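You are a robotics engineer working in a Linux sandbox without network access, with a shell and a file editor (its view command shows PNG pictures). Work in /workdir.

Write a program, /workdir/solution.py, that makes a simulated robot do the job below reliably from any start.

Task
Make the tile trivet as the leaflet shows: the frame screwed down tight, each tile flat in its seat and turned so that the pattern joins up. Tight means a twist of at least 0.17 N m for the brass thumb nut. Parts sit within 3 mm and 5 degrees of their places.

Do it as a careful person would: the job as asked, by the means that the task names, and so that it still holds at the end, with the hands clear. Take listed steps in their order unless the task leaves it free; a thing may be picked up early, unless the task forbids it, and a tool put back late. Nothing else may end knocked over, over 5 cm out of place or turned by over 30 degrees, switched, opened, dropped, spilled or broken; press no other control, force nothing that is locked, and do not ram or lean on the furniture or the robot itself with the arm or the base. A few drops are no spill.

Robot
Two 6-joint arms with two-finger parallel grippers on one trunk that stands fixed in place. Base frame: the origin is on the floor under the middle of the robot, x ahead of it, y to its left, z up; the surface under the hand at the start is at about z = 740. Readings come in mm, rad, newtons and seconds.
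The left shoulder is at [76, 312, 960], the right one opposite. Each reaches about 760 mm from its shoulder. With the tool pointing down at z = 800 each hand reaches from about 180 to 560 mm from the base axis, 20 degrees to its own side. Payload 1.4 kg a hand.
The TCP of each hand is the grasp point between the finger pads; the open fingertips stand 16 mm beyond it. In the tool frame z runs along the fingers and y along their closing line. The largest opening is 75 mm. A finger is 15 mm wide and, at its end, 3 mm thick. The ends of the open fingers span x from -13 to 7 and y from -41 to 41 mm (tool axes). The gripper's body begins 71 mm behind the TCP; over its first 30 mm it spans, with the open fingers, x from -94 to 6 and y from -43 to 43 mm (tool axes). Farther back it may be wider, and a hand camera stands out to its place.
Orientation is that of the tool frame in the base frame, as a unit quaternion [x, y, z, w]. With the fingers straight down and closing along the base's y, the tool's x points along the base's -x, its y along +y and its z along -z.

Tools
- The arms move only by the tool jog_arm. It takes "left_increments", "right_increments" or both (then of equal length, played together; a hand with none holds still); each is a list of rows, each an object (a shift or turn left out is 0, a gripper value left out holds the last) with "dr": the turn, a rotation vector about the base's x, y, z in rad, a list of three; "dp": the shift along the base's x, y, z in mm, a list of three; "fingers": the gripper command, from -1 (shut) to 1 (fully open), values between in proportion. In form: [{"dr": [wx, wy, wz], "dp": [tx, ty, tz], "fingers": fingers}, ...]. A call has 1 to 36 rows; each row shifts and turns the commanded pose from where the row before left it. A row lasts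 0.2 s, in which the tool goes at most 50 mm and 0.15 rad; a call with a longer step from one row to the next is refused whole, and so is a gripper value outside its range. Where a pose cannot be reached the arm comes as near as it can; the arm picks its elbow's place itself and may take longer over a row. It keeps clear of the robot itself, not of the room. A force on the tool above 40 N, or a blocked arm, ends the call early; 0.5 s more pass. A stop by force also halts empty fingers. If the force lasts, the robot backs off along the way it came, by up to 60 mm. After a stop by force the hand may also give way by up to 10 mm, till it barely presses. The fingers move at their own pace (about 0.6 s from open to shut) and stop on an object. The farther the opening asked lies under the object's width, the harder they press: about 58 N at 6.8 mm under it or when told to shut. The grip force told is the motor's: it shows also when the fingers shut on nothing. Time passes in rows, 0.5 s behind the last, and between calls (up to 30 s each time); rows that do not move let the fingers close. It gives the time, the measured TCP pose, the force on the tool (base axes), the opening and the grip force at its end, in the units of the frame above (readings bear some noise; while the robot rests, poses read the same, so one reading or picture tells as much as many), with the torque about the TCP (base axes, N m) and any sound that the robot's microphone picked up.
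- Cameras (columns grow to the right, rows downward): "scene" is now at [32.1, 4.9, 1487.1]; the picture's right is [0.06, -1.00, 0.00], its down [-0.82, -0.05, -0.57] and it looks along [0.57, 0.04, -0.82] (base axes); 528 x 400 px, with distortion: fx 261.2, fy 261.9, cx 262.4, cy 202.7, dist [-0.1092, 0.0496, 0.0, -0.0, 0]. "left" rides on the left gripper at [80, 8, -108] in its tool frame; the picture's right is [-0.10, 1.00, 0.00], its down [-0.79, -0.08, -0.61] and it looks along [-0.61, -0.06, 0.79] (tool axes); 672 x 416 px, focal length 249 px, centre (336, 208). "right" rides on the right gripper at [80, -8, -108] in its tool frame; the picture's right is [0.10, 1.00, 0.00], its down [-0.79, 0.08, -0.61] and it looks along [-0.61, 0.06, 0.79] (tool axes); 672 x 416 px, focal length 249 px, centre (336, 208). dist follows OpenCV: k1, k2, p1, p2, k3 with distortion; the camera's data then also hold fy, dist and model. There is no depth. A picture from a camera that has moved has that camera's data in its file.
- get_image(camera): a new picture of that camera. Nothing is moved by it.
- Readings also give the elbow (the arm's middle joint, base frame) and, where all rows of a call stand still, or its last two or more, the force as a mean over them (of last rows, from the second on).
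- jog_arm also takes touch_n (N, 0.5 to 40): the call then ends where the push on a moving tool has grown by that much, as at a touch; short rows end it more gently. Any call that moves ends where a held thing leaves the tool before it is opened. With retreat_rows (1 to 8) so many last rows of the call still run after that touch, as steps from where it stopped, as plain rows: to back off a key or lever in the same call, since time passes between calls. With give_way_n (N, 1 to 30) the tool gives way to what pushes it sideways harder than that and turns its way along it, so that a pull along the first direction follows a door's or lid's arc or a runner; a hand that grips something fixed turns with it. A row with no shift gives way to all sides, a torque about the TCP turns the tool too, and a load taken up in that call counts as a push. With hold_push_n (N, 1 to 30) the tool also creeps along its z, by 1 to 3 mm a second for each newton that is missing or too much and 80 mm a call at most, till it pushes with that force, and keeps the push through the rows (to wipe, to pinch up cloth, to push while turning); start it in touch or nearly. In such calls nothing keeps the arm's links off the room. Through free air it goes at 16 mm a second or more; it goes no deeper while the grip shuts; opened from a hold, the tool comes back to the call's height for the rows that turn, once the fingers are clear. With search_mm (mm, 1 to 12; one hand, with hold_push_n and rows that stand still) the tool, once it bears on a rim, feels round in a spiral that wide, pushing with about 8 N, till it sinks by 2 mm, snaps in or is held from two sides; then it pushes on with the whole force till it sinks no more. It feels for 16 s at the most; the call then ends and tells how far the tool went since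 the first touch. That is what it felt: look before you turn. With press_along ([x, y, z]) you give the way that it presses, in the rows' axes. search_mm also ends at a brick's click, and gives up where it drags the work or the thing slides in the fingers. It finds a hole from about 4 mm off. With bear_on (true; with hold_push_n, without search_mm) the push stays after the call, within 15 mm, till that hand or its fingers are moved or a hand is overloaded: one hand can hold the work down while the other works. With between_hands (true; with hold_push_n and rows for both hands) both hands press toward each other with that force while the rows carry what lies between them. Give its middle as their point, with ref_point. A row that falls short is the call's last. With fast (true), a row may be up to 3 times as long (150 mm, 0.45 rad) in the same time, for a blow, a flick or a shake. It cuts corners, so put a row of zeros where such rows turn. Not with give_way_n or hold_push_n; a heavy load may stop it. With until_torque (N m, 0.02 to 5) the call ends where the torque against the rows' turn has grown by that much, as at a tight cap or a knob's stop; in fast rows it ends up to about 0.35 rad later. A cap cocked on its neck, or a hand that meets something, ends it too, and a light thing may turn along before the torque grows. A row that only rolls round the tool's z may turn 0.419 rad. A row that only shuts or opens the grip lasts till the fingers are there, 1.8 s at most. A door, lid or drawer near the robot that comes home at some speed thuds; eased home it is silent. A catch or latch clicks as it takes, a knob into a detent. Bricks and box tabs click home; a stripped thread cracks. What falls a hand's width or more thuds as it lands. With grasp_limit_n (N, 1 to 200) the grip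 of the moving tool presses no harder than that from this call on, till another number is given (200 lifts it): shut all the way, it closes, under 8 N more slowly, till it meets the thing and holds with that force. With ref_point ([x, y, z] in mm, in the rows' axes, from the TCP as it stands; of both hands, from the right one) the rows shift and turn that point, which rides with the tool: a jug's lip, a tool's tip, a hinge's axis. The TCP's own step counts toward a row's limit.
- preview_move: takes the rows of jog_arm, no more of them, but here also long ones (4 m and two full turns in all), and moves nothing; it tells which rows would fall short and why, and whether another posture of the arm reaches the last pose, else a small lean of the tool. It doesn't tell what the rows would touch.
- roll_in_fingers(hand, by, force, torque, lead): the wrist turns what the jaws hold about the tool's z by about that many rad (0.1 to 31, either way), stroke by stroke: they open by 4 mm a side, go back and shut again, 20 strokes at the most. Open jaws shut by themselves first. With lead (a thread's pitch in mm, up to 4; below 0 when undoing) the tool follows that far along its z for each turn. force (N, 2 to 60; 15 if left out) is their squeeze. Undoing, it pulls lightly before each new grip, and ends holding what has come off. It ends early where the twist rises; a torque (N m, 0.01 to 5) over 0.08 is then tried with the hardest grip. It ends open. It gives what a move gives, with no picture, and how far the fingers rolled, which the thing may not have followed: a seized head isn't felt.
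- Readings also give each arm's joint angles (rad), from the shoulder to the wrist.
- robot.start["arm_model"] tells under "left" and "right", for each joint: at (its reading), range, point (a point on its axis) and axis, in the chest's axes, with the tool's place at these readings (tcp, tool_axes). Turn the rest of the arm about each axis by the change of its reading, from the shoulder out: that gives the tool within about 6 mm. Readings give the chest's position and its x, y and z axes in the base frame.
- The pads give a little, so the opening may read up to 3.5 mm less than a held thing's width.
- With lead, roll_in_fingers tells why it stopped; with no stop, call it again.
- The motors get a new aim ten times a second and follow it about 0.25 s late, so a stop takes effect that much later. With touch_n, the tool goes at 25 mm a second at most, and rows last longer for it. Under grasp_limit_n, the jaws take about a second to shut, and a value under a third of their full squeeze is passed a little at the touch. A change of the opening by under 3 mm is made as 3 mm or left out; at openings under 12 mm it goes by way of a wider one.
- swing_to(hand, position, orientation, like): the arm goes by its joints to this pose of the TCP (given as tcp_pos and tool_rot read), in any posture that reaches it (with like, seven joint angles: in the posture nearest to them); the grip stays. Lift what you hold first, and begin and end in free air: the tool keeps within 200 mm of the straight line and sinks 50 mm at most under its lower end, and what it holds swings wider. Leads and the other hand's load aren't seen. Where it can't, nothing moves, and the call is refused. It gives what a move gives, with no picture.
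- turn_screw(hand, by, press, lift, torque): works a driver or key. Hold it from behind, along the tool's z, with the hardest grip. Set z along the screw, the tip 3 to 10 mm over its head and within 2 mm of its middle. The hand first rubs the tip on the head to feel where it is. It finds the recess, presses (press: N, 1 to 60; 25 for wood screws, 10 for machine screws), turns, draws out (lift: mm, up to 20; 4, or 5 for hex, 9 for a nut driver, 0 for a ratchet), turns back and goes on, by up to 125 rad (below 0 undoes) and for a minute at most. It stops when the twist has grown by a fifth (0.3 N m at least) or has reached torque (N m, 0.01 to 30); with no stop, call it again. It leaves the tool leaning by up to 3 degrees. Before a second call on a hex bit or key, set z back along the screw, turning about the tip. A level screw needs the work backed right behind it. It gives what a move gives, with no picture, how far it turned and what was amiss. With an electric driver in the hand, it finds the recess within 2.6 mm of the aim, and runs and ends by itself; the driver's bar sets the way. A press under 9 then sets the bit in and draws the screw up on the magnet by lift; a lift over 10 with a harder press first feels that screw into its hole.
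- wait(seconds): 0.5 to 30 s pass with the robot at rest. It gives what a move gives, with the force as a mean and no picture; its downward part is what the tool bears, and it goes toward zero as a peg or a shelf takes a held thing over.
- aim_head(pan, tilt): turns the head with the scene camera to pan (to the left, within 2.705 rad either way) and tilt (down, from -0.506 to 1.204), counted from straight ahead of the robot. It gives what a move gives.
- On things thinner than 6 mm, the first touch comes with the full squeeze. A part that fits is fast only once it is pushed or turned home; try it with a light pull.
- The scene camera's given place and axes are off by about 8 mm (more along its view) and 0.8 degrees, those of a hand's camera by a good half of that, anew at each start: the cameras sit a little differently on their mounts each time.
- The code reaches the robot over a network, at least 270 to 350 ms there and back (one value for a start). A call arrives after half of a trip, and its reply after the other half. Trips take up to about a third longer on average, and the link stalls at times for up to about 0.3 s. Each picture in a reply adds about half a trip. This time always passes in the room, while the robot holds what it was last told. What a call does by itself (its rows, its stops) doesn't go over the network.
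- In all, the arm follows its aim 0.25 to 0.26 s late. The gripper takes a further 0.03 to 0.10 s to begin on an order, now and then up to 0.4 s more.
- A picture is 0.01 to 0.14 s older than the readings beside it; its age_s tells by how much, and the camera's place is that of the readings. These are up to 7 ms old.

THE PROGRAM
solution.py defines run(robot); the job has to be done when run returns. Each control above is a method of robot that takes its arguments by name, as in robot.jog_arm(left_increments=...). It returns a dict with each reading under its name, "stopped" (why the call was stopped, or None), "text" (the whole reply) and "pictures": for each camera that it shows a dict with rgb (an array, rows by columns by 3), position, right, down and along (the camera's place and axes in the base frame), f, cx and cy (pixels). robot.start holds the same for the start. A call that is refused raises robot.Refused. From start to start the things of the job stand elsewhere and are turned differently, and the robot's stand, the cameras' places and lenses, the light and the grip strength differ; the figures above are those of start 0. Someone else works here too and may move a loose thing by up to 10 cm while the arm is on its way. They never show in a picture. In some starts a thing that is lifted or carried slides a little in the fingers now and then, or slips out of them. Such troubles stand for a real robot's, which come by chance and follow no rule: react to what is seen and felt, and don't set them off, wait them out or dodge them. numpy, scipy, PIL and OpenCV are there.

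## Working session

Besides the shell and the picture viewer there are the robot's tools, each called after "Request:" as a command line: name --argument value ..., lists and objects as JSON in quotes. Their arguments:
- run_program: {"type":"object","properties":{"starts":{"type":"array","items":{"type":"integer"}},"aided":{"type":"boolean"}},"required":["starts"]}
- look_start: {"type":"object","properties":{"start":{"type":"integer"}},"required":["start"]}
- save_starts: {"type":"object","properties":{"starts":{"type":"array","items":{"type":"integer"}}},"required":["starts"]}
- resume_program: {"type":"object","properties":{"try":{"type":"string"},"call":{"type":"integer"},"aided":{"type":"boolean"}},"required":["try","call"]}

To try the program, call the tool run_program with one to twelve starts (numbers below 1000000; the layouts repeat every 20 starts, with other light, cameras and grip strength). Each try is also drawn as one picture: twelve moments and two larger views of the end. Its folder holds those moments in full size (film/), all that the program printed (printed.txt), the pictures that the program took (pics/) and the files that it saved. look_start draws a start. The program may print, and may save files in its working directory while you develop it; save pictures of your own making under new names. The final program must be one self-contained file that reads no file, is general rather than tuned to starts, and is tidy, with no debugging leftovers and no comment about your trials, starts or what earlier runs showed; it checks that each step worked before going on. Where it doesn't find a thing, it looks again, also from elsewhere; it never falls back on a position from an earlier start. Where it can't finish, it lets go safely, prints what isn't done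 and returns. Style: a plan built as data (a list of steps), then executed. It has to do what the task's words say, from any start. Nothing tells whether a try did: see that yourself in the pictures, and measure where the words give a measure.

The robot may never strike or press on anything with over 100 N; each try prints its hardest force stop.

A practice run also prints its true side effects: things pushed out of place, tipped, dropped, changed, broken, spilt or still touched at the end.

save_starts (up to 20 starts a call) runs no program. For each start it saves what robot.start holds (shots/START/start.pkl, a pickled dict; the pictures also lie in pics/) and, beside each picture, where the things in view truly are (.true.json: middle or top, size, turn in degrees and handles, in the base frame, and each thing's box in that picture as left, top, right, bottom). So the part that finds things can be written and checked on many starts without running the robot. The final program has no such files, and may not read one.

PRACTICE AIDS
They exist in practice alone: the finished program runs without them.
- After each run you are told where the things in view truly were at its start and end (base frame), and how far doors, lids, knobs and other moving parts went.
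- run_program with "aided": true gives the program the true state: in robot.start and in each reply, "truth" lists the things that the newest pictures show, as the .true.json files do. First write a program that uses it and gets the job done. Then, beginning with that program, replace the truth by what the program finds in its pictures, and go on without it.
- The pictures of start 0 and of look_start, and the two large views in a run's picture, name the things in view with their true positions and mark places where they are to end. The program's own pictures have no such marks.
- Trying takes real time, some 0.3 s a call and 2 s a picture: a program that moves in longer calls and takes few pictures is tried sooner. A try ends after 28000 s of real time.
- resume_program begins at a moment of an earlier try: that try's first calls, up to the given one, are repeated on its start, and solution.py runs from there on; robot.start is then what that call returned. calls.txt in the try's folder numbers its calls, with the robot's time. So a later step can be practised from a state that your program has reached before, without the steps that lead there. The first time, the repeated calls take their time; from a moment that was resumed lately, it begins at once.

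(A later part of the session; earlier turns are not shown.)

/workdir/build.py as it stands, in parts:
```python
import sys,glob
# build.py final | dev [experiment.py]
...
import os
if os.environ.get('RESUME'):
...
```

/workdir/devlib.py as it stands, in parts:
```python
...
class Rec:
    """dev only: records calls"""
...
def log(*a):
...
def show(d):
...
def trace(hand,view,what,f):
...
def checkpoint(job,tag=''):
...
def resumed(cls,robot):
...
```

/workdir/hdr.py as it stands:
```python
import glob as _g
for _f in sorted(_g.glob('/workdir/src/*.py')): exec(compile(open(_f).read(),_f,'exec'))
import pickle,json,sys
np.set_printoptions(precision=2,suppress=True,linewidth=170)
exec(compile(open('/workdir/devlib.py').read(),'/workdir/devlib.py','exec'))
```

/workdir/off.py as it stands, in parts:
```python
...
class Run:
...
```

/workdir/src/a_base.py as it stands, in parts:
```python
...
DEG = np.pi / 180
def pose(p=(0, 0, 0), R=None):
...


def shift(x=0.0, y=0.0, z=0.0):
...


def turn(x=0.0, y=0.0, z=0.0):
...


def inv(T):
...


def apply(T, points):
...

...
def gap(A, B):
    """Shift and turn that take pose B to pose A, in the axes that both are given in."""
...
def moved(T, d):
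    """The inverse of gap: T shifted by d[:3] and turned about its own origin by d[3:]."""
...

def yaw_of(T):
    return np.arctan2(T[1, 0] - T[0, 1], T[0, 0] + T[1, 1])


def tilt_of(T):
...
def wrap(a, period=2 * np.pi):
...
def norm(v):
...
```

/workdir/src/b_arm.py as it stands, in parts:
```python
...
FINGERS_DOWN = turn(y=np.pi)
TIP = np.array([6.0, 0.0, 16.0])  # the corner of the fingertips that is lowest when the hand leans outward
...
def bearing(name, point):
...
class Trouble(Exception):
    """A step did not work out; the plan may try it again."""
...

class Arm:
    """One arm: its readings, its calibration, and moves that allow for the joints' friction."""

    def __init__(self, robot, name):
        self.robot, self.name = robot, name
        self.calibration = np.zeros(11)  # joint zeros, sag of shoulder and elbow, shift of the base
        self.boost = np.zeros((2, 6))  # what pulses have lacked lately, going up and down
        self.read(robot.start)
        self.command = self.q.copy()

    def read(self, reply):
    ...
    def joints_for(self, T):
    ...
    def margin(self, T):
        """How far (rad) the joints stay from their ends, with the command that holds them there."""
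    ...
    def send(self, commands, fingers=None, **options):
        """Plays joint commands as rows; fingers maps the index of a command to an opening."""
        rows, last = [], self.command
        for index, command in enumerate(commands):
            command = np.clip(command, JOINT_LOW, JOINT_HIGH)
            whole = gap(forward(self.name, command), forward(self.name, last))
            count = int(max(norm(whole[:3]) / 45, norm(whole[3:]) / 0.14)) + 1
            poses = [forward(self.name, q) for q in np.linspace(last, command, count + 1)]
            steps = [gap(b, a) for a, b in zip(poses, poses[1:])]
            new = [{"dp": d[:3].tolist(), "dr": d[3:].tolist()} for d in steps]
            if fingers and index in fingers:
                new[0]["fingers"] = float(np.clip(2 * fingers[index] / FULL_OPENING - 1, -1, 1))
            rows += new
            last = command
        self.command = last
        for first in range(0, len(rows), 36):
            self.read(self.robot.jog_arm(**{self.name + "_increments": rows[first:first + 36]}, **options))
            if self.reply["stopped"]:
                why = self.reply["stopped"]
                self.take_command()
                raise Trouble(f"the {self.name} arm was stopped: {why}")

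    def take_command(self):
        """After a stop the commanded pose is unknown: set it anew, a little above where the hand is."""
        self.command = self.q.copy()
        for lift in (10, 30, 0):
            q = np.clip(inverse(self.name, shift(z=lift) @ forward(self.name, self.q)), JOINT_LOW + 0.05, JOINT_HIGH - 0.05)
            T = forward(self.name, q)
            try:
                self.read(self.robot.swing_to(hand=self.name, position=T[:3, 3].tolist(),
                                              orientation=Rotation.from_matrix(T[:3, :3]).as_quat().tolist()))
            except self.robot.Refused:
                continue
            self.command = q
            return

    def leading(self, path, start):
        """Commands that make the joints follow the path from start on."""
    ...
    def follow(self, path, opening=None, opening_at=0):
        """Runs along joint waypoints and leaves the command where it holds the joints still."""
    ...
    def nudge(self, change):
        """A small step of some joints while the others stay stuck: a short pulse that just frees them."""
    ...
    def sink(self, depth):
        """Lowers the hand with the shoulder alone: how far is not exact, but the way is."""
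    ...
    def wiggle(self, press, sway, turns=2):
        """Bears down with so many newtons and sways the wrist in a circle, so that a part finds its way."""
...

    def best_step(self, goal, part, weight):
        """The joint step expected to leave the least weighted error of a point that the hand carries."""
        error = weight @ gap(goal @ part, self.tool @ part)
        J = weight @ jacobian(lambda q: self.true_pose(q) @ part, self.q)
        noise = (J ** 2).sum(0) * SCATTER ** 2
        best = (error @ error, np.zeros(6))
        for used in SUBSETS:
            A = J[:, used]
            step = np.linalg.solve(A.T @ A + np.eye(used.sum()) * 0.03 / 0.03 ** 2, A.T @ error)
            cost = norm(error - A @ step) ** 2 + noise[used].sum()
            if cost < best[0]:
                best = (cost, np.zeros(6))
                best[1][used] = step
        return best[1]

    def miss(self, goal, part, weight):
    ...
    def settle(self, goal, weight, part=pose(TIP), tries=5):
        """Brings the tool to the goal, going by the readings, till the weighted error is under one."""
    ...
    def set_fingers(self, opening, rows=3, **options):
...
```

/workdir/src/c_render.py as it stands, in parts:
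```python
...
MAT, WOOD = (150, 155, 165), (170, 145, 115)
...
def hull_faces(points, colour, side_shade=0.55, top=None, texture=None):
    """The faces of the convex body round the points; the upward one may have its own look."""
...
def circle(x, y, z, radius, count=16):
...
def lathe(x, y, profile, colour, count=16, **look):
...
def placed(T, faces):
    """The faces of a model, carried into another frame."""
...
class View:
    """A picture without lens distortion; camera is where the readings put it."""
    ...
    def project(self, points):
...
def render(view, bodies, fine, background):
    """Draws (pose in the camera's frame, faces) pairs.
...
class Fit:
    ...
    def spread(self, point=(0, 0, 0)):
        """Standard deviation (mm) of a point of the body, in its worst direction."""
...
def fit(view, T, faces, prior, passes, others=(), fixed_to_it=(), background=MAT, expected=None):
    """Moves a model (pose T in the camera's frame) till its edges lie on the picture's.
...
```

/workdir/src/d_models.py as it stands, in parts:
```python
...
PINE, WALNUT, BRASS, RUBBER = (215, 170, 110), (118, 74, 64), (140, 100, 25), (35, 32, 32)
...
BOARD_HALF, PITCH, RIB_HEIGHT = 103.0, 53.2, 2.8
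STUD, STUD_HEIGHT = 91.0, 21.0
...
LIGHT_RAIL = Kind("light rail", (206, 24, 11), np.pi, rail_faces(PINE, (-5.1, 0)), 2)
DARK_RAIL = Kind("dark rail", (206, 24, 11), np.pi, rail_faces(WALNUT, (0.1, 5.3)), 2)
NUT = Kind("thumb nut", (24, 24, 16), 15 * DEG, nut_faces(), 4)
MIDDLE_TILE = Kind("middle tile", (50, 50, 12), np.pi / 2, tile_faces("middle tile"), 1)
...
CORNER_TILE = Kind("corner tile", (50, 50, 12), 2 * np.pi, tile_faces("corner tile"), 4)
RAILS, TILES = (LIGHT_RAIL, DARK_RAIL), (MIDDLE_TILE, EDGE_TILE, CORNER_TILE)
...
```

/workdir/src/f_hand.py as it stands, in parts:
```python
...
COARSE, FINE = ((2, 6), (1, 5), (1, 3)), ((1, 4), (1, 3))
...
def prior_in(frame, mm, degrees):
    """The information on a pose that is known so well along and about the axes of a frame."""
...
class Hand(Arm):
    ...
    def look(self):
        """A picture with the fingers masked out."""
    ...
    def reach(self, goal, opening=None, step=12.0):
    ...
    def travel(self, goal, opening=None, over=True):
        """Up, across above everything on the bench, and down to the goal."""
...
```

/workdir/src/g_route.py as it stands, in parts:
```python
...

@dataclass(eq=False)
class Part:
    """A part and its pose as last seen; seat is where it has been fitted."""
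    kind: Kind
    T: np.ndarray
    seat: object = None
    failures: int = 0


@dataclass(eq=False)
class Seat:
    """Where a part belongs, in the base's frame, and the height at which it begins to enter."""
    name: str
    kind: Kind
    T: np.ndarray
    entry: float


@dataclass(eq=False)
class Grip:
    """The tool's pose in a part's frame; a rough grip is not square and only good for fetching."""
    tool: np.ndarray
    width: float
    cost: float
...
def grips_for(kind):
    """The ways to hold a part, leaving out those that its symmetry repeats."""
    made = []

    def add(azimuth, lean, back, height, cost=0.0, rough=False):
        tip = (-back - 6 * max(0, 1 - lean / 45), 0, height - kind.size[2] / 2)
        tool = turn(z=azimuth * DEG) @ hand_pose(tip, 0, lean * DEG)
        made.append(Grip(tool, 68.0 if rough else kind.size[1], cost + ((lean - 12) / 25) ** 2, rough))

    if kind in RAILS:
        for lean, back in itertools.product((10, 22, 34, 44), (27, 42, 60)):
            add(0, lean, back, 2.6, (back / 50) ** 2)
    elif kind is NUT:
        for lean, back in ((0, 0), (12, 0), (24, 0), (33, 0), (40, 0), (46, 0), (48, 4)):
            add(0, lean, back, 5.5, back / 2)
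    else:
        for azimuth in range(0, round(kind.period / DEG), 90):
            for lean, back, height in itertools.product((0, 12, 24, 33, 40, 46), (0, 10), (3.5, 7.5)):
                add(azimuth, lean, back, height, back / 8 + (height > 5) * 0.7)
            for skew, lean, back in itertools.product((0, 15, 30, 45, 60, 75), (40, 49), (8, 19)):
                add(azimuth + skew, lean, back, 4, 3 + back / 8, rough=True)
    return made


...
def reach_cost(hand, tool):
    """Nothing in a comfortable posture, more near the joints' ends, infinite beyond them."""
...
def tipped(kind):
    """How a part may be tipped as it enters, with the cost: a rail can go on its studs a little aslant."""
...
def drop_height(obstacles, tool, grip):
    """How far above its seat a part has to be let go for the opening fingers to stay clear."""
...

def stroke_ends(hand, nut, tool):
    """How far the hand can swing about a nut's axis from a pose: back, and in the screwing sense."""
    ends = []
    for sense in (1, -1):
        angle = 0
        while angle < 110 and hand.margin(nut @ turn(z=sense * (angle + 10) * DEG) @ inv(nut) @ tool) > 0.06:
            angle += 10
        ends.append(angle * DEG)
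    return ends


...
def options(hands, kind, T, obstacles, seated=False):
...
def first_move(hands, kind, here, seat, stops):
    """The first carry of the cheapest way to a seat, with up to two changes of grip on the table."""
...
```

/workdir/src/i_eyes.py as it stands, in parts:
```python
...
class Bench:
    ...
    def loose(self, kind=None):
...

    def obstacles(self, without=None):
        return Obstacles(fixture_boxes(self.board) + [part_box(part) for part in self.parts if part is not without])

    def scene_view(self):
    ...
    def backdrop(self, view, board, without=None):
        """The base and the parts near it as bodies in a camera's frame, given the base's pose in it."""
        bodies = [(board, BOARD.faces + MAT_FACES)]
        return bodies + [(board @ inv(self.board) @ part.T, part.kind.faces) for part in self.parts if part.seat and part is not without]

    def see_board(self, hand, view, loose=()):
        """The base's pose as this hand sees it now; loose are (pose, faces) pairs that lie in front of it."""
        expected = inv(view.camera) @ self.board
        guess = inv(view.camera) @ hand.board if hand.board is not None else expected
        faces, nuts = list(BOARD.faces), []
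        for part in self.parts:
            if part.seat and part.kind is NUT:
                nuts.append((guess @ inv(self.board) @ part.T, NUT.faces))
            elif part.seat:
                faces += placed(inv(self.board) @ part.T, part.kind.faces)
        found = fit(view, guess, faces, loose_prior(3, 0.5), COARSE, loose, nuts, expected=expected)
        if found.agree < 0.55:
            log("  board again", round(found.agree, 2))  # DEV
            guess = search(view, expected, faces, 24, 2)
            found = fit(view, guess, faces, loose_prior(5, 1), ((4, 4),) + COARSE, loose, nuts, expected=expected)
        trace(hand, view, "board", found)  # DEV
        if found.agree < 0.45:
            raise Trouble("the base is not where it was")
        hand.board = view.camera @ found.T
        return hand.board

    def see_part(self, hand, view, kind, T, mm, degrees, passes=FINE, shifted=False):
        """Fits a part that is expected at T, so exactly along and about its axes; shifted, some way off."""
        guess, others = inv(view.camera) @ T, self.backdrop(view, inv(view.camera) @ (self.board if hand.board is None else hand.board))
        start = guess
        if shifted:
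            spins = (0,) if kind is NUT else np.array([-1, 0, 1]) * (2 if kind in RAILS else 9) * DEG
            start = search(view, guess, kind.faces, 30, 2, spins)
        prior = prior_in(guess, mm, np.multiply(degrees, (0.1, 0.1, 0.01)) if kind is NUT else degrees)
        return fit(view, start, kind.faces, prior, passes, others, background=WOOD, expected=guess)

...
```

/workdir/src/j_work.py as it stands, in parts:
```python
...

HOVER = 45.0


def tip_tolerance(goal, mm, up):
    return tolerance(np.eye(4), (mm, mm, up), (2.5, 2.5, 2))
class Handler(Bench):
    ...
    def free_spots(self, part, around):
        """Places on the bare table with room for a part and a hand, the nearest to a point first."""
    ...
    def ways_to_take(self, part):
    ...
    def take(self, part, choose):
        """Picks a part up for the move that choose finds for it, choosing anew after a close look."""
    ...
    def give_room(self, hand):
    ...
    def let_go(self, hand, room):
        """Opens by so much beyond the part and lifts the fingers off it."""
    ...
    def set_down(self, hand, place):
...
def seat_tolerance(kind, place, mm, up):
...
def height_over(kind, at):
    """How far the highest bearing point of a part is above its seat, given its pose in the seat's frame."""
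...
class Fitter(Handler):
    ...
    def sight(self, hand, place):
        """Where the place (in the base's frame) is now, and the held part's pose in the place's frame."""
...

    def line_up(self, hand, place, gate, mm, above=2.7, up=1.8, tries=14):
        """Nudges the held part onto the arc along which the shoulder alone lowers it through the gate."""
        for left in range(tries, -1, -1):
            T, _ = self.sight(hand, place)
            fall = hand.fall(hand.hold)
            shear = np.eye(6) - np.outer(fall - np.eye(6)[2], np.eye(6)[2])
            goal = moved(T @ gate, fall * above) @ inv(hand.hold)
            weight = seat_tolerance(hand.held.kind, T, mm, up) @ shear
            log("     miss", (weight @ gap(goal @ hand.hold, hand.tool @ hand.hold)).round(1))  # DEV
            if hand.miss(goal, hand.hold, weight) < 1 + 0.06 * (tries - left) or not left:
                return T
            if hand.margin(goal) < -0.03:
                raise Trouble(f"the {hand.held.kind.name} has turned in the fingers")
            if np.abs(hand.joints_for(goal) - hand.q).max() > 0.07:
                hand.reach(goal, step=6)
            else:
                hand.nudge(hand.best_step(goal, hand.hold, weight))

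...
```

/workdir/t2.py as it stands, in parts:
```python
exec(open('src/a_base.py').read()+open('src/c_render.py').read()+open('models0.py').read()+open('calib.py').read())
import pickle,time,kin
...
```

```bash
cd /workdir
cat > src/h_plan.py <<'E'

# ---------------------------------------------------------------- the seats

RAIL_TOP, LAP, THREAD = 11.0, 5.5, 5.5  # heights: the frame, its half laps, a nut that only sits on its thread


def rail_seat(name, x, y):
    """Light rails lie near and far, dark ones left and right; a dark one passes the laps best a little outward."""
    if x:
        return Seat(name, LIGHT_RAIL, shift(x * STUD, 0, LAP) @ turn(z=np.pi / 2), [Gate(0, 0, STUD_HEIGHT, 0.7)])
    return Seat(name, DARK_RAIL, shift(0, y * STUD, LAP), [Gate(0, 0, STUD_HEIGHT - LAP, 0.7), Gate(0, 0.4 * y, LAP, 0.9)])


def nut_seat(name, x, y):
    return Seat(name, NUT, shift(x * STUD, y * STUD, RAIL_TOP + 8), [Gate(0, 0, STUD_HEIGHT - RAIL_TOP - 0.7, 0.7)], THREAD)


def tile_seat(name, x, y):
    """An outer tile first goes between the frame and its neighbours, then between the ribs."""
    kind = TILES[abs(x) + abs(y)]
    outward = np.arctan2(y, x) - (np.pi / 4 if kind is CORNER_TILE else 0)
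    gates = [Gate(-1.2 * x, -1.2 * y, 12, 0.9), Gate(0.1 * x, 0.1 * y, RIB_HEIGHT, 0.5)]
    return Seat(name, kind, shift(x * PITCH, y * PITCH, 6) @ turn(z=outward), gates[kind is MIDDLE_TILE:])


RAIL_SEATS = [rail_seat("far rail", 1, 0), rail_seat("near rail", -1, 0), rail_seat("left rail", 0, 1), rail_seat("right rail", 0, -1)]
NUT_SEATS = [nut_seat("far left nut", 1, 1), nut_seat("far right nut", 1, -1),
             nut_seat("near left nut", -1, 1), nut_seat("near right nut", -1, -1)]
TILE_SEATS = [tile_seat("middle tile", 0, 0),
              tile_seat("far tile", 1, 0), tile_seat("left tile", 0, 1), tile_seat("right tile", 0, -1), tile_seat("near tile", -1, 0),
              tile_seat("far left tile", 1, 1), tile_seat("far right tile", 1, -1),
              tile_seat("near left tile", -1, 1), tile_seat("near right tile", -1, -1)]
SEATS = RAIL_SEATS + NUT_SEATS + TILE_SEATS
E
python3 - <<'E'
p='src/g_route.py'; s=open(p).read()
old=s[s.index("@dataclass(eq=False)\nclass Seat"):s.index("@dataclass(eq=False)\nclass Grip")]
s=s.replace(old,'''@dataclass
class Gate:
    """A narrow place on the way into a seat: its offset in the base's axes, and the error that it allows."""
    x: float
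    y: float
    height: float
    room: float

    def over(self, place):
        return shift(self.x, self.y, self.height) @ place


@dataclass(eq=False)
class Seat:
    """Where a part belongs, in the base's frame; stop is the height down to which it merely slides."""
    name: str
    kind: Kind
    T: np.ndarray
    gates: list
    stop: float = 0.0


''')
old=s[s.index("def stroke_ends"):s.index("@dataclass\nclass Options")]
s=s.replace(old,'''def swung(axis, angle, T):
    return axis @ turn(z=angle) @ inv(axis) @ T


def stroke_ends(hand, nut, tool):
    """How far the hand can swing about a nut's axis from a pose: back, and in the screwing sense."""
    ends = []
    for sense in (1, -1):
        angle = 0
        while angle < 100 and hand.margin(swung(nut, sense * (angle + 5) * DEG, tool)) > 0.12:
            angle += 5
        ends.append(sense * angle * DEG)
    return ends


def screwing_grip(hands, stud):
    """The hand, and its pose in the middle of a stroke, that turn a nut in the longest easy strokes."""
    def worth(way):
        hand, grip, tool = way
        return np.ptp(stroke_ends(hand, stud, tool)) - 0.3 * reach_cost(hand, tool) - 0.5 * grip.cost

    hand, _, tool = max(((hand, grip, pose(stud[:3, 3]) @ turn(z=bearing(hand.name, stud[:, 3])) @ grip.tool)
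                         for hand in hands for grip in grips_for(NUT) if not grip.rough), key=worth)
    return hand, tool


''')
s=s.replace('''        elif kind is NUT:
            stroke = stroke_ends(hand, place, tool)[1]
            cost += np.inf if stroke < 35 * DEG else max(0.0, 2 - stroke)
        else:
''','''        elif kind is not NUT:
''')
open(p,'w').write(s)

p='src/b_arm.py'; s=open(p).read()
s=s.replace('''class Arm:''','''class Stopped(Trouble):
    """A move ended early."""


class Arm:''')
s=s.replace('''                why = self.reply["stopped"]
                self.take_command()
                raise Trouble(f"the {self.name} arm was stopped: {why}")''','''                self.command = self.q.copy()
                raise Stopped(f"the {self.name} arm was {self.reply['stopped']}")''')
s=s.replace('''        """After a stop the commanded pose is unknown: set it anew, a little above where the hand is."""''','''        """Sets the commanded pose anew, a little above where the hand is: stops and fixed things shift it."""''')
open(p,'w').write(s)

p='src/j_work.py'; s=open(p).read()
old=s[s.index("    def line_up"):]
s=s.replace(old,'''    def line_up(self, hand, place, aim, mm, above=2.7, up=1.8, tries=14):
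        """Nudges the held part onto the arc along which the shoulder alone lowers it to the aim."""
        for left in range(tries, -1, -1):
            T, _ = self.sight(hand, place)
            fall = hand.fall(hand.hold) if above else np.eye(6)[2]
            shear = np.eye(6) - np.outer(fall - np.eye(6)[2], np.eye(6)[2])
            goal = moved(T @ inv(place) @ aim, fall * above) @ inv(hand.hold)
            weight = seat_tolerance(hand.held.kind, T, mm, up) @ shear
            log("     miss", (weight @ gap(goal @ hand.hold, hand.tool @ hand.hold)).round(1))  # DEV
            if hand.miss(goal, hand.hold, weight) < 1 + 0.06 * (tries - left) or not left:
                return T
            if hand.margin(goal) < -0.03:
                raise Trouble(f"the {hand.held.kind.name} has turned in the fingers")
            if np.abs(hand.joints_for(goal) - hand.q).max() > 0.07:
                hand.reach(goal, step=6)
            else:
                hand.nudge(hand.best_step(goal, hand.hold, weight))

    def pass_gate(self, hand, place, aim, mm):
        """Lowers the held part through a narrow place, swaying it where it bears on the rim."""
        kind = hand.held.kind
        level = height_over(kind, inv(place) @ aim)
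        for _ in range(4):
            T = self.line_up(hand, place, aim, mm)
            hand.sink(height_over(kind, inv(T) @ hand.tool @ hand.hold) - level + 4.5)
            for sway in (2, 4, 0):
                T, at = self.sight(hand, place)
                if height_over(kind, at) < level - min(2.2, 0.55 * level):
                    return
                if not sway or norm(gap(place @ at, aim)[:2]) > 3.5:
                    break
                log("  wiggle")  # DEV
                hand.wiggle(1.5, sway)
            log("  not in")  # DEV
            hand.sink(-7)
        raise Trouble(f"the {kind.name} does not go in")

    def bottom_out(self, hand, place, height):
        """Brings a part that is guided already down to a height over its seat, as far as it will go."""
        for sway in (0, 0, 2, 3):
            T, at = self.sight(hand, place)
            left = height_over(hand.held.kind, at) - height
            if left < 1.3:
                return
            if sway:
                hand.wiggle(1.5, sway)
            elif left > 4:
                hand.reach(T @ shift(z=height - 1) @ inv(hand.hold), step=4)
            else:
                hand.sink(left + 1.5)

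    def insert(self, hand, seat, place, grip):
        part, kind = hand.held, seat.kind
        entry = seat.gates[0].over(place)
        tip, _ = min(tipped(kind), key=lambda way: way[1] + reach_cost(hand, self.board @ entry @ way[0] @ inv(hand.hold)))
        drop = 0 if kind is NUT else min(7.0, drop_height(self.obstacles(part), self.board @ place @ inv(hand.hold), grip))
        log("INSERT", seat.name, "drop", drop, "slant", tilt_of(tip) / DEG)  # DEV
        hand.travel(self.board @ shift(z=9) @ entry @ tip @ inv(hand.hold))
        for gate in seat.gates:
            if gate.height > drop + 1.5:
                self.pass_gate(hand, place, gate.over(place) @ tip, gate.room)
            else:
                self.line_up(hand, place, shift(3 * gate.x, 3 * gate.y, drop + 0.5) @ place, gate.room, above=0, up=1)
                break
        else:
            if tilt_of(tip) < 7 * DEG:
                self.bottom_out(hand, place, max(drop, seat.stop))
        self.let_go(hand, 5)
        self.check(hand, part, seat, place)

    def check(self, hand, part, seat, place):
        """Looks at a part in its seat, and gives how far it stands above it."""
        view = hand.look()
        expected = shift(z=seat.stop if not part.seat else 0) @ place
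        board = self.see_board(hand, view, [(inv(view.camera) @ hand.board @ expected, part.kind.faces)], part)
        found = self.see_part(hand, view, part.kind, board @ expected, (0.7, 0.7, 3), (3, 3, 1), COARSE, without=part)
        trace(hand, view, "seated", found)  # DEV
        at = inv(board @ place) @ view.camera @ found.T
        log("  seated", show(gap(at, np.eye(4))), "height", round(height_over(part.kind, at), 1), round(found.agree, 2), truth_near(board @ place))  # DEV
        part.T, part.seat = self.board @ place @ shift(*at[:2, 3]) @ turn(z=yaw_of(at)), seat
        return height_over(part.kind, at)

    def install(self, seat):
        kind = seat.kind
        for _ in range(4):
            there = options(self.hands, kind, self.board @ seat.T, self.obstacles(), seated=True)
            known_stops = functools.cache(lambda part: self.stops(part, self.free_spots(part, (330, 0))[:3]))

            def choose(part):
                return first_move(self.hands, kind, self.ways_to_take(part), there, lambda: known_stops(part))

            part = min(self.loose(kind), key=lambda part: choose(part).cost + 3 * part.failures)
            move = self.take(part, choose)
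            if move.final:
                return self.insert(move.hand, seat, inv(self.board) @ move.end, move.grip)
            self.set_down(move.hand, move.end)

    # ------------------------------------------------------------ screwing

    def nut_height(self, hand, part, height):
        view, place = hand.look(), part.seat.T
        guess = self.board if hand.board is None else hand.board
        board = self.see_board(hand, view, [(inv(view.camera) @ guess @ place @ shift(z=height), NUT.faces)], part)
        found = self.see_part(hand, view, NUT, board @ place @ shift(z=height), (0.4, 0.4, 2), (3, 3, 1), COARSE, without=part)
        trace(hand, view, "nut", found)  # DEV
        log("  nut", (inv(board @ place) @ view.camera @ found.T)[:3, 3].round(2).tolist(), round(found.agree, 2), truth_near(board @ place))  # DEV
        if found.agree < 0.5:
            raise Trouble(f"the {part.seat.name} is not on its stud")
        return (inv(board @ place) @ view.camera @ found.T)[2, 3]

    def tighten(self, seat):
        """Screws a nut down stroke by stroke, till it stands on the frame and the twist has stopped the hand twice."""
        part = next(part for part in self.parts if part.seat is seat)
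        hand, tool = screwing_grip(self.hands, self.board @ seat.T)
        back, fore = stroke_ends(hand, self.board @ seat.T, tool)
        middle, height, stops = inv(self.board @ seat.T) @ tool, THREAD, 0
        log("TIGHTEN", seat.name, hand.name, round(back / DEG), round(fore / DEG), "lean", round(tilt_of(tool @ FINGERS_DOWN) / DEG))  # DEV

        def grip_at(angle):
            return (self.board if hand.board is None else hand.board) @ seat.T @ shift(z=height) @ turn(z=angle) @ middle

        self.give_room(hand)
        hand.travel(shift(z=16) @ grip_at(back), NUT_OPENING)
        height = self.nut_height(hand, part, height)
        hand.reach(grip_at(back), step=6)
        for _ in range(int(14 * 2 * np.pi / (back - fore))):
            height = self.nut_height(hand, part, height)
            hand.settle(grip_at(back), tip_tolerance(self.board, 2.5, 1.8), tries=3)
            log("  tip off", show(gap(hand.tool @ pose(TIP), grip_at(back) @ pose(TIP))))  # DEV
            turned, stopped = hand.twist(hand.board @ seat.T, fore - back, TWIST)
            log("  turned", round(turned / DEG), stopped, hand.opening)  # DEV
            stops = stops + 1 if stopped and height < 0.9 and (not stops or abs(turned) < 30 * DEG) else 0
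            hand.set_fingers(NUT_OPENING, rows=2)
            if stops == 3:
                break
            hand.follow([hand.joints_for(grip_at(angle)) for angle in eased(back + turned, back, 0.125)])
            hand.command += 0.6 * (hand.q - hand.command)
        hand.reach(shift(z=22) @ hand.tool, step=7)
        hand.take_command()
        if stops < 3:
            raise Trouble(f"the {seat.name} does not come tight")
''')
s=s.replace("HOVER = 45.0\n","HOVER = 45.0\nNUT_OPENING = 42.0\nTWIST = 0.25  # N m at which a stroke ends; the pads slip on a nut before its thread can strip\n")
open(p,'w').write(s)

p='src/b_arm.py'; s=open(p).read()
s=s.replace('''    def best_step(''','''    def twist(self, axis, angle, torque):
        """Grips and turns about an axis, bearing down a little; gives the angle, and whether a twist ended it."""
        self.set_fingers(0, rows=1)
        start = self.tool
        path = [self.joints_for(shift(z=-min(2, 3 * abs(a))) @ swung(axis, a, start)) for a in eased(0, angle, 0.125)]
        commands = self.leading(path, self.q)
        try:
            self.send(commands + [commands[-1]], until_torque=torque)
        except Stopped:
            stopped = True
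        else:
            stopped = False
            log("     load", self.reply[self.name + "_contact_force"], self.reply[self.name + "_wrist_torque"])  # DEV
            self.send([self.q])
        return angle / 2 + wrap(yaw_of(self.tool @ inv(start)) - angle / 2), stopped

    def best_step(''')
open(p,'w').write(s)
p='src/g_route.py'; s=open(p).read()
s=s.replace('''def swung(axis, angle, T):
    return axis @ turn(z=angle) @ inv(axis) @ T


''','')
open(p,'w').write(s)
p='src/a_base.py'; s=open(p).read()
s=s.replace('''def yaw_of(T):''','''def swung(axis, angle, T):
    """T turned about the z axis of another pose."""
    return axis @ turn(z=angle) @ inv(axis) @ T


def eased(start, end, step):
    """Values that lead from start to end by about step, and by less at both ends."""
    count = int(abs(end - start) / step) + 2
    steps = np.r_[0.4, np.ones(count - 1), 0.4]
    return start + (end - start) * np.cumsum(steps) / steps.sum()


def yaw_of(T):''')
open(p,'w').write(s)

p='src/i_eyes.py'; s=open(p).read()
s=s.replace("def see_board(self, hand, view, loose=()):","def see_board(self, hand, view, loose=(), without=None):")
s=s.replace("""        for part in self.parts:
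            if part.seat and part.kind is NUT:
                nuts.append((guess @ inv(self.board) @ part.T, NUT.faces))
            elif part.seat:
""","""        for part in self.fitted(without):
            if part.kind is NUT:
                nuts.append((guess @ inv(self.board) @ part.T, NUT.faces))
            else:
""")
s=s.replace("for part in self.parts if part.seat and part is not without]","for part in self.fitted(without)]")
s=s.replace("""    def obstacles(self""","""    def fitted(self, without=None):
        return [part for part in self.parts if part.seat and part is not without]

    def obstacles(self""")
s=s.replace("passes=FINE, shifted=False):","passes=FINE, shifted=False, without=None):")
s=s.replace("(self.board if hand.board is None else hand.board))","(self.board if hand.board is None else hand.board), without)")
open(p,'w').write(s)
E
cat >> devlib.py <<'E'
def truth_near(T):
    r=Rec.me
    if not r or not r.truth: return ''
    t=min((t for t in r.truth if 'base' not in t['name'] and 'board' not in t['name']),key=lambda t:norm(np.array(t['centre'])-T[:3,3]+[8,8,0]))
    return f"true {t['name'][:6]} {t['centre']} yaw{t['yaw']} tilt{t['tilt']}"
E
cat > e2.py <<'E'

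def experiment(robot):
    job=resumed(Fitter,robot)
    for seat in NUT_SEATS:
        job.install(seat); checkpoint(job,seat.name)
        job.tighten(seat); checkpoint(job,seat.name+' tight')
    for seat in TILE_SEATS:
        job.install(seat); checkpoint(job,seat.name)
    job.scene_view()
E
RESUME=013_start0:146 python3 build.py dev e2.py
```

```text
1856 lines
```

Request:
resume_program --try "013_start0" --call 146 --aided true

```text
start 0: the program ran to its end; ended at 456 s after 139 calls; force stops 0; side effects: trivet nut1 is still touched; picture: runs/021_start0/film.png
truly, at the start (base frame, mm): light frame rail middle [533.0, -143.0, 760.0], turned 0.0 degrees; light frame rail middle [533.0, -255.0, 760.0], turned 0.0 degrees; dark frame rail middle [533.0, -199.0, 760.0], turned 0.0 degrees; dark frame rail middle [533.0, -311.0, 760.0], turned 0.0 degrees; middle tile middle [466.0, 195.0, 754.0], turned 91.0 degrees; edge tile middle [364.0, 341.0, 746.0], turned -4.0 degrees; edge tile middle [505.0, 303.0, 754.0], turned -94.0 degrees; edge tile middle [530.0, 208.0, 754.0], turned -178.0 degrees; edge tile middle [631.0, 179.0, 754.0], turned -75.0 degrees; corner tile middle [528.0, 480.0, 752.0], turned -139.0 degrees; corner tile middle [490.0, 392.0, 754.0], turned -80.0 degrees; corner tile middle [691.0, 287.0, 754.0], turned 180.0 degrees; corner tile middle [574.0, 368.0, 754.0], turned -9.0 degrees; brass thumb nut middle [441.0, -407.0, 756.0], turned -55.0 degrees; brass thumb nut middle [512.0, -416.0, 756.0], turned 60.0 degrees; brass thumb nut middle [590.0, -398.0, 756.0], turned 38.0 degrees
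truly, at the end (base frame, mm): light frame rail middle [442.0, 24.0, 763.0], turned 90.0 degrees; light frame rail middle [624.0, 24.0, 763.0], turned 90.0 degrees; dark frame rail middle [532.0, -66.0, 763.0], turned 0.0 degrees; dark frame rail middle [533.0, 115.0, 763.0], turned 0.0 degrees; middle tile middle [466.0, 195.0, 754.0], turned 91.0 degrees; edge tile middle [364.0, 341.0, 746.0], turned -4.0 degrees; edge tile middle [505.0, 303.0, 754.0], turned -95.0 degrees; edge tile middle [530.0, 208.0, 754.0], turned -178.0 degrees; edge tile middle [631.0, 179.0, 754.0], turned -75.0 degrees; corner tile middle [691.0, 287.0, 754.0], turned 180.0 degrees; brass thumb nut middle [624.0, 115.0, 783.0], turned 32.0 degrees; brass thumb nut middle [512.0, -416.0, 756.0], turned 59.0 degrees; brass thumb nut middle [590.0, -398.0, 756.0], turned 38.0 degrees; brass thumb nut middle [678.0, -418.0, 756.0], turned 6.0 degrees; grey work board middle [573.0, 25.0, 747.0], turned -90.0 degrees; trivet base middle [533.0, 24.0, 763.0], turned -90.0 degrees
truly, parts that move: hall door turns from 0 (shut) to 100 (open) degrees: 0 at the start, 0 to 0 on the way, 0 at the end
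)(r)
         ~~~~~~~~~~~~~~~~~~~~~~~~~~~~~~~~~~~~~^^^
  File "solution.py", line 1779, in experiment
    job.install(seat); checkpoint(job,seat.name)
    ~~~~~~~~~~~^^^^^^
  File "solution.py", line 1724, in install
    return self.insert(move.hand, seat, inv(self.board) @ move.end, move.grip)
           ~~~~~~~~~~~^^^^^^^^^^^^^^^^^^^^^^^^^^^^^^^^^^^^^^^^^^^^^^^^^^^^^^^^
  File "solution.py", line 1690, in insert
    self.pass_gate(hand, place, gate.over(place) @ tip, gate.room)
    ~~~~~~~~~~~~~~^^^^^^^^^^^^^^^^^^^^^^^^^^^^^^^^^^^^^^^^^^^^^^^^
  File "solution.py", line 1665, in pass_gate
    raise Trouble(f"the {kind.name} does not go in")
<run_path>.Trouble: the thumb nut does not go in

calls 139 time 456.1 cpu 13
```

```bash
cd /workdir; cut -c1-170 runs/021_start0/log.txt | head -120
```

```text
   0     0 TAKE thumb nut right lean12 side0 az-15 tip[-4.4  0.  -2.5] to [330.   0.] cost6.7
   2   268   with right lean12 side0 az-15 tip[-4.4  0.  -2.5] to [330.   0.] cost6.7 [450.1 -399.4 752.3 | -0.0 -0.0 -0.0]
   4   271   tip off [0.6 -0.6 -0.8 | -0.3 0.3 0.2]
   6   274   tip off [0.4 -0.7 -1.6 | -0.3 0.3 0.2]
   8   275   tip off [0.5 -0.5 -1.6 | -0.2 0.3 0.1]
  11   278   tip off [0.4 -0.2 0.6 | -0.2 0.3 -0.1]
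  12   281   closed 22.6 57.4
  14   283   hold off [0.4 -0.2 1.2 | -0.2 -0.3 0.0] 22.6
  19   298 TAKE thumb nut left lean33 side0 az-45 tip[-1.6  0.  -2.5] final cost3.7
  22   314   with left lean33 side0 az-45 tip[-1.6  0.  -2.5] final cost3.7 [330.7 -3.6 746.1 | -0.0 -0.0 44.9]
  24   316   tip off [-4.1 4.1 0.5 | 0.3 0.6 -0.0]
  26   319   tip off [0.8 -1.6 16.5 | -0.6 -0.3 -0.0]
  28   322   tip off [2.4 -3.4 -1.4 | -0.1 0.2 0.0]
  30   324   tip off [-2.0 1.8 1.0 | 0.5 0.7 -0.0]
  33   327   tip off [-0.1 -0.4 0.1 | 0.2 0.5 -0.1]
  34   330   closed 22.3 57.9
  36   332   hold off [1.3 0.2 -1.6 | -0.2 -0.4 0.1] 22.3
  36   332 INSERT far left nut drop 0 slant 0.0
  38   339   at [-3.0 -0.6 11.2 | 0.1 0.9 0.1] hold [4.3 0.2 13.4] 0.92
  38   339      miss [ 5.2  0.8  0.4 -0.1 -0.6 -0. ]
  40   341   at [0.7 -0.1 12.2 | 0.5 -0.1 -0.6] hold [4.5 0.1 13.5] 0.93
  40   341      miss [ 0.1  0.1 -0.1 -0.3 -0.1  0. ]
  42   344   at [-8.1 0.5 10.2 | 0.2 0.6 -0.6] hold [8.8 0.7 5.2] 0.93
  42   344   not in
  44   346   at [-9.0 0.1 10.7 | 0.2 0.7 -0.6] hold [9.4 0.4 4.4] 0.93
  44   346      miss [13.4 -0.2  0.7 -0.1 -0.5  0. ]
  46   348   at [-8.1 0.4 10.1 | 0.2 0.7 -0.7] hold [8.9 0.7 5.3] 0.93
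  46   348      miss [11.9 -0.6  1.  -0.1 -0.5  0. ]
  48   350   at [-7.9 0.5 10.2 | 0.2 0.8 -0.7] hold [8.8 0.7 5.4] 0.92
  48   350      miss [11.7 -0.7  1.  -0.1 -0.5  0. ]
  50   353   at [-7.5 0.6 9.9 | 0.2 0.9 -0.7] hold [8.6 0.9 5.8] 0.93
  50   353      miss [11.  -0.9  1.1 -0.1 -0.5  0. ]
  52   355   at [-8.2 0.2 10.3 | 0.1 0.9 -0.7] hold [9.0 0.4 5.1] 0.93
  52   355      miss [12.1 -0.3  1.  -0.1 -0.6  0. ]
  54   357   at [-7.9 0.4 10.1 | 0.1 1.0 -0.7] hold [8.8 0.7 5.4] 0.93
  54   357      miss [11.6 -0.6  1.1 -0.1 -0.6  0. ]
  56   360   at [-7.9 0.4 10.0 | 0.1 1.0 -0.7] hold [8.9 0.7 5.5] 0.93
  56   360      miss [11.6 -0.6  1.1 -0.1 -0.6  0. ]
  58   362   at [-7.2 0.5 9.7 | 0.1 1.1 -0.7] hold [8.4 0.8 6.1] 0.93
  58   362      miss [10.5 -0.7  1.3 -0.1 -0.6  0. ]
  60   364   at [-7.3 0.5 9.7 | 0.1 1.1 -0.7] hold [8.5 0.7 6.1] 0.93
  60   364      miss [10.5 -0.7  1.3 -0.1 -0.7  0. ]
  62   366   at [-6.7 0.5 9.5 | 0.1 1.2 -0.7] hold [8.2 0.8 6.5] 0.93
  62   366      miss [ 9.7 -0.7  1.4 -0.1 -0.7  0. ]
  64   369   at [-6.8 0.6 9.4 | 0.1 1.2 -0.7] hold [8.3 0.8 6.5] 0.93
  64   369      miss [ 9.8 -0.8  1.4 -0.1 -0.7  0. ]
  66   371   at [-6.1 0.4 9.1 | 0.1 1.3 -0.6] hold [7.9 0.7 7.2] 0.92
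  66   371      miss [ 8.6 -0.6  1.6 -0.1 -0.7  0. ]
  68   373   at [-6.4 0.4 9.2 | 0.1 1.4 -0.6] hold [8.1 0.7 6.9] 0.92
  68   373      miss [ 9.1 -0.6  1.6 -0.1 -0.7  0. ]
  70   375   at [-6.5 0.4 9.2 | 0.1 1.4 -0.6] hold [8.1 0.7 6.9] 0.92
  70   375      miss [ 9.2 -0.6  1.5 -0.1 -0.8  0. ]
  72   378   at [-6.6 0.4 9.3 | 0.1 1.5 -0.6] hold [8.3 0.7 6.7] 0.92
  72   378      miss [ 9.5 -0.6  1.5 -0.1 -0.8  0. ]
  74   380   at [-7.6 0.5 9.8 | -0.0 1.7 -0.6] hold [8.8 0.8 5.8] 0.92
  74   380   not in
  76   382   at [-7.8 0.3 10.0 | -0.1 1.9 -0.7] hold [8.8 0.6 5.5] 0.93
  76   382      miss [11.4 -0.5  1.1  0.  -1.1  0. ]
  78   384   at [-7.7 0.7 9.9 | -0.1 1.9 -0.7] hold [8.9 1.0 5.6] 0.93
  78   384      miss [11.3 -1.   1.1  0.  -1.1  0. ]
  80   387   at [-7.3 0.5 9.7 | -0.1 2.0 -0.7] hold [8.6 0.8 6.0] 0.93
  80   387      miss [10.6 -0.7  1.3  0.  -1.1  0. ]
  82   389   at [-7.7 0.3 9.9 | -0.1 2.0 -0.7] hold [8.9 0.6 5.6] 0.93
  82   389      miss [11.3 -0.4  1.2  0.  -1.2  0. ]
  84   391   at [-7.6 0.4 9.8 | -0.1 2.1 -0.6] hold [8.8 0.7 5.7] 0.93
  84   391      miss [11.1 -0.6  1.2  0.  -1.2  0. ]
  86   394   at [-7.3 0.4 9.6 | -0.1 2.1 -0.6] hold [8.7 0.7 6.1] 0.93
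  86   394      miss [10.6 -0.6  1.3  0.  -1.2  0. ]
  88   396   at [-7.5 0.4 9.8 | -0.1 2.2 -0.6] hold [8.7 0.7 5.8] 0.93
  88   396      miss [10.9 -0.6  1.2  0.1 -1.3  0. ]
  90   398   at [-7.5 0.4 9.8 | -0.2 2.3 -0.6] hold [8.8 0.7 5.8] 0.93
  90   398      miss [11.  -0.5  1.2  0.1 -1.3  0. ]
  92   400   at [-7.3 0.5 9.6 | -0.2 2.3 -0.6] hold [8.6 0.8 6.1] 0.93
  92   400      miss [10.5 -0.7  1.3  0.1 -1.3  0. ]
  94   403   at [-7.2 0.4 9.6 | -0.2 2.4 -0.6] hold [8.6 0.6 6.1] 0.93
  94   403      miss [10.4 -0.5  1.3  0.1 -1.3  0. ]
  96   405   at [-7.5 0.4 9.7 | -0.2 2.4 -0.6] hold [8.8 0.7 5.8] 0.93
  96   405      miss [11.  -0.5  1.3  0.1 -1.4  0. ]
  98   407   at [-7.1 0.4 9.6 | -0.3 2.5 -0.6] hold [8.6 0.7 6.2] 0.93
  98   407      miss [10.3 -0.6  1.3  0.2 -1.4  0. ]
 100   410   at [-7.0 0.4 9.4 | -0.3 2.5 -0.6] hold [8.5 0.7 6.4] 0.93
 100   410      miss [10.1 -0.6  1.4  0.2 -1.4  0. ]
 102   412   at [-4.7 -0.1 8.0 | -0.3 2.0 -0.3] hold [7.4 0.2 8.7] 0.95
 102   412      miss [ 6.2  0.2  2.2  0.2 -1.   0. ]
 104   414   at [-4.2 -0.1 7.7 | -0.3 2.0 -0.4] hold [7.1 0.2 9.2] 0.95
 104   414      miss [ 5.4  0.3  2.4  0.2 -1.   0. ]
 106   417   at [-4.0 -0.1 7.6 | -0.3 2.1 -0.4] hold [7.0 0.2 9.4] 0.96
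 106   417   not in
 108   419   at [-3.9 -0.2 7.7 | -0.4 2.1 -0.4] hold [6.9 0.1 9.4] 0.96
 108   419      miss [ 4.9  0.4  2.4  0.2 -1.1  0. ]
 110   421   at [-4.4 0.0 7.8 | -0.5 2.5 -0.4] hold [7.2 0.4 9.0] 0.96
 110   421      miss [ 5.7 -0.   2.3  0.3 -1.3  0. ]
 112   424   at [-3.3 -0.2 7.1 | -0.4 1.1 -0.3] hold [6.7 0.1 10.2] 1.02
 112   424      miss [ 3.8  0.4  2.7  0.2 -0.5  0. ]
 114   426   at [-3.0 -0.4 7.0 | -0.3 1.2 -0.4] hold [6.6 -0.1 10.4] 1.02
 114   426      miss [ 3.3  0.7  2.8  0.2 -0.5  0. ]
 116   428   at [-2.9 -0.2 7.0 | -0.2 1.2 -0.8] hold [6.5 0.1 10.5] 1.02
 116   428      miss [ 3.1  0.4  2.8  0.1 -0.6  0. ]
 118   431   at [-3.1 -0.3 7.0 | -0.1 1.2 -1.0] hold [6.6 -0.0 10.4] 1.02
 118   431      miss [ 3.4  0.5  2.8  0.1 -0.6  0. ]
 120   433   at [-2.9 -0.3 7.0 | -0.1 1.3 -1.3] hold [6.5 -0.0 10.5] 1.02
 120   433      miss [ 3.2  0.5  2.8  0.1 -0.6  0. ]
 122   435   at [-3.1 -0.3 7.0 | -0.0 1.3 -1.8] hold [6.6 -0.1 10.4] 1.02
 122   435      miss [ 3.4  0.4  2.8  0.  -0.6  0.1]
 124   438   at [-3.1 -0.2 7.0 | 0.1 1.3 -2.1] hold [6.6 0.0 10.4] 1.02
 124   438      miss [ 3.4  0.3  2.7 -0.  -0.6  0.1]
 126   440   at [-3.0 -0.1 7.0 | 0.1 1.4 -2.3] hold [6.5 0.0 10.4] 1.02
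 126   440      miss [ 3.3  0.2  2.8 -0.1 -0.7  0.1]
 128   442   at [-3.1 -0.1 7.1 | 0.2 1.5 -2.7] hold [6.6 0.1 10.3] 1.02
 128   442      miss [ 3.5  0.2  2.7 -0.1 -0.7  0.1]
 130   445   at [-3.4 -0.2 7.2 | 0.2 1.5 -2.7] hold [6.8 -0.1 10.0] 1.02
 130   445      miss [ 4.   0.4  2.7 -0.1 -0.7  0.1]
 132   447   at [-3.7 -0.1 7.3 | 0.2 1.5 -2.9] hold [6.9 -0.0 9.8] 1.02
 132   447      miss [ 4.5  0.2  2.6 -0.1 -0.7  0.1]
 134   449   at [-3.6 -0.1 7.3 | 0.2 1.6 -3.2] hold [6.8 -0.0 9.9] 1.02
 134   449      miss [ 4.2  0.2  2.6 -0.1 -0.8  0.1]
 136   452   at [-3.7 -0.2 7.4 | 0.2 1.6 -3.4] hold [6.9 -0.1 9.7] 1.03
 136   452      miss [ 4.5  0.3  2.6 -0.1 -0.8  0.1]
 138   454   at [-3.9 -0.0 7.4 | 0.2 1.6 -3.4] hold [7.0 0.0 9.6] 1.03
 138   454   not in
```

```bash
cd /workdir; PTS=1 python3 zoom.py 021_start0 part 20 240 5 22 24 26 28 33; cp v/o.png v/a.png;  PTS=1 python3 zoom.py 021_start0 held 20 240 5 36 38 40 42 116; python3 -c "
import cv2,numpy as np; cv2.imwrite('v/o.png',np.vstack([cv2.imread('v/a.png'),cv2.imread('v/o.png')]))"
```

```text
(no output)
```

View /workdir/v/o.png

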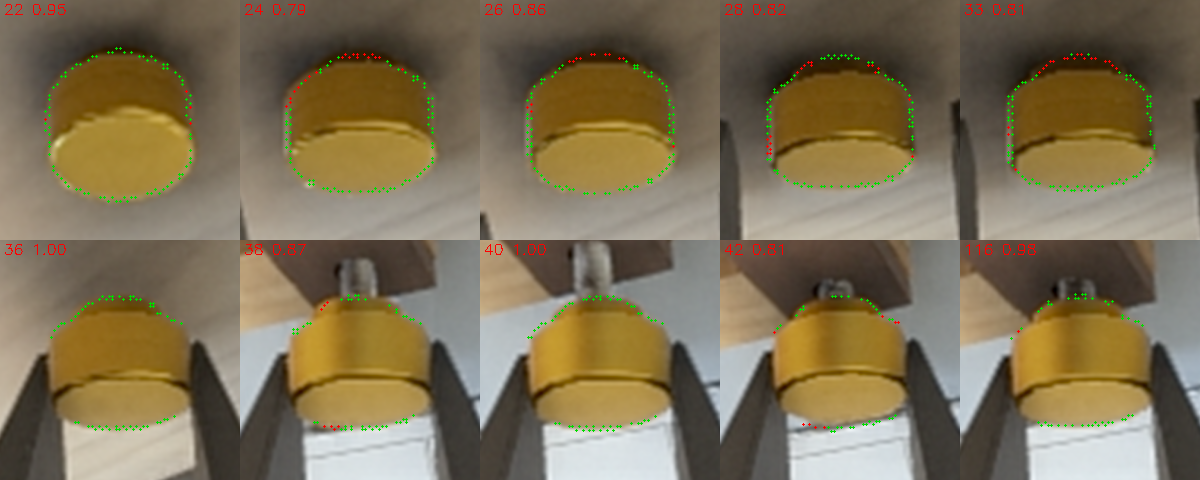

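```bash
cd /workdir; cat > t.py <<'E'
exec(open('off.py').read())
def nutf(R=12,H=-3,c=7.,rt=11,top=8,rc=7,bot=-8):
    return placed(turn(z=15*DEG),hull_faces(np.r_[circle(0,0,H,R,12),circle(0,0,c,R,12),circle(0,0,top,rt,12)],BRASS,side_shade=1))+lathe(0,0,[(rc,bot),(rc,H)],BRASS,side_shade=1)
for rn,onstud,ns,stud in (('017_start0',[23,25],[11,13,15,17,19,21,23,25],(-91,-91)),('021_start0',[42,44,60,116,130],[36,38,40,42,44,60,116,130],(91,91)),('021_start0',[],[14,16],0),('015_start0',[],[15,17,19],0)):
    r=Run(rn); print(rn); first=r.at(ns[0])['held']; T0=first['T']; ray=T0[:3,3]/norm(T0[:3,3]); tool=first['mount']
    # flats to the pads
    H=tool@T0; y=H[:3,:3].T@[0,1,0]; T0=T0@turn(z=wrap(np.arctan2(y[1],y[0]),30*DEG))
    for n in ns:
        if 'held' not in r.at(n): continue
        v=r.view(n,r.at(n)['held']); out=[]
        for f in (NUT.faces,nutf(),nutf(rt=11.4),nutf(c=6.5,rt=10.5)):
            F=fit(v,T0,f,prior_in(T0,(3,3,3),(.1,.1,.1)),((1,3),(1,2)),background=WOOD); out.append(f'{(F.T[:3,3]-T0[:3,3])@ray:5.1f}({F.agree:.2f},{F.spread():.1f})')
        if n in onstud:
            B=r.at(n)['board']['T']; p=apply(inv(B),T0[:3,3]); d=B[:3,:3].T@ray; s=-(p[:2]-stud)@d[:2]/(d[:2]@d[:2]); out.append(f'truth {s:.1f} z {(p+s*d)[2]-19:.1f} side {np.cross(np.r_[d[:2],0],np.r_[p[:2]-stud,0])[2]/norm(d[:2]):.1f}')
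        print(n,*out)
r=Run('021_start0'); A=np.mean([r.view(n).rgb for n in range(44,100,2)],0); T=r.at(36)['held']['T']; v=r.view(36); c=v.project(T[:3,3]); k=12
im=cv2.warpAffine(A,np.array([[k,0,300-k*c[0]],[0,k,300-k*c[1]]]),(600,600),flags=cv2.INTER_LANCZOS4)
big=View(None,np.array([[k,0,300-k*c[0]],[0,k,300-k*c[1]],[0,0,1]])@v.K,None,np.ones((600,600),bool)); H=r.at(36)['held']['mount']@T; y=H[:3,:3].T@[0,1,0]
f=nutf()
for x in f: x.colour=x.colour*(1+.5*x.normal[2]+.3*x.normal[1]).astype(np.float32)
D,_,_=render(big,[(T@turn(z=wrap(np.arctan2(y[1],y[0]),30*DEG)),f)],1,MAT); o=im.copy(); o[cv2.Canny(D.astype(np.uint8),10,20)>0]=(0,255,0)
cv2.imwrite('v/o.png',np.hstack([im,o]).clip(0,255)[...,::-1].astype(np.uint8))
E
python3 t.py
```

```text
017_start0
11   0.0(0.96,0.5)   0.0(0.94,0.5)   0.9(0.94,0.5)  -1.6(0.94,0.5)
13   0.2(0.88,0.5)  -0.6(0.90,0.5)   0.1(0.87,0.5)  -2.2(0.86,0.5)
15   0.3(0.89,0.5)  -0.3(0.91,0.5)   0.5(0.88,0.5)  -1.9(0.93,0.5)
17   0.4(0.85,0.5)  -0.3(0.90,0.5)   0.5(0.90,0.5)  -1.8(0.92,0.5)
19   0.2(0.84,0.5)  -0.4(0.85,0.5)   0.4(0.83,0.5)  -2.0(0.86,0.5)
21  -0.9(0.84,0.5)  -1.0(0.91,0.5)  -0.0(0.89,0.5)  -2.6(0.88,0.5)
23  -0.2(0.86,0.5)  -0.1(0.90,0.5)   0.6(0.87,0.5)  -1.8(0.90,0.5) truth -0.3 z 4.7 side -0.2
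25  -0.2(0.88,0.5)  -0.1(0.89,0.5)   0.6(0.88,0.5)  -1.7(0.90,0.5) truth -0.3 z 4.6 side -0.3
021_start0
36  -0.6(0.94,0.6)  -0.6(0.96,0.6)   0.3(0.94,0.6)  -1.8(0.94,0.6)
38  -0.1(0.81,0.7)  -0.3(0.81,0.7)   0.8(0.76,0.7)  -1.5(0.86,0.7)
40   0.7(0.93,0.6)   0.5(0.96,0.6)   1.7(0.94,0.6)  -0.7(0.96,0.6)
42  -8.6(0.73,0.6)  -9.2(0.71,0.6)  -8.6(0.75,0.6) -10.1(0.68,0.6) truth 0.3 z 5.6 side -0.1
44  -8.6(0.74,0.6)  -9.1(0.73,0.6)  -8.6(0.77,0.6) -10.1(0.73,0.6) truth 0.3 z 5.6 side -0.1
60  -6.7(0.65,0.7)  -8.4(0.71,0.6)  -6.9(0.72,0.7)  -7.5(0.70,0.7) truth 0.1 z 5.7 side -0.1
116   0.1(0.79,0.6)  -1.3(0.84,0.6)  -0.5(0.80,0.6)  -2.5(0.82,0.6) truth -0.2 z 5.9 side -0.1
130  -1.0(0.79,0.6)  -1.3(0.81,0.6)  -0.4(0.79,0.6)  -2.3(0.80,0.6) truth -0.2 z 5.9 side -0.1
021_start0
14  -0.1(1.00,0.5)  -0.3(1.00,0.5)   1.0(1.00,0.5)  -2.2(1.00,0.5)
16  -1.6(1.00,0.5)  -1.9(1.00,0.5)  -0.6(1.00,0.5)  -3.4(1.00,0.5)
015_start0
15  -3.4(0.96,0.5)  -3.7(0.93,0.5)  -3.0(0.95,0.5)  -5.2(0.93,0.5)
17  -4.4(0.94,0.5)  -4.5(0.94,0.5)  -4.0(0.92,0.5)  -6.0(0.94,0.5)
19  -3.8(0.86,0.5)  -4.1(0.87,0.5)  -3.7(0.84,0.5)  -5.7(0.88,0.5)
```

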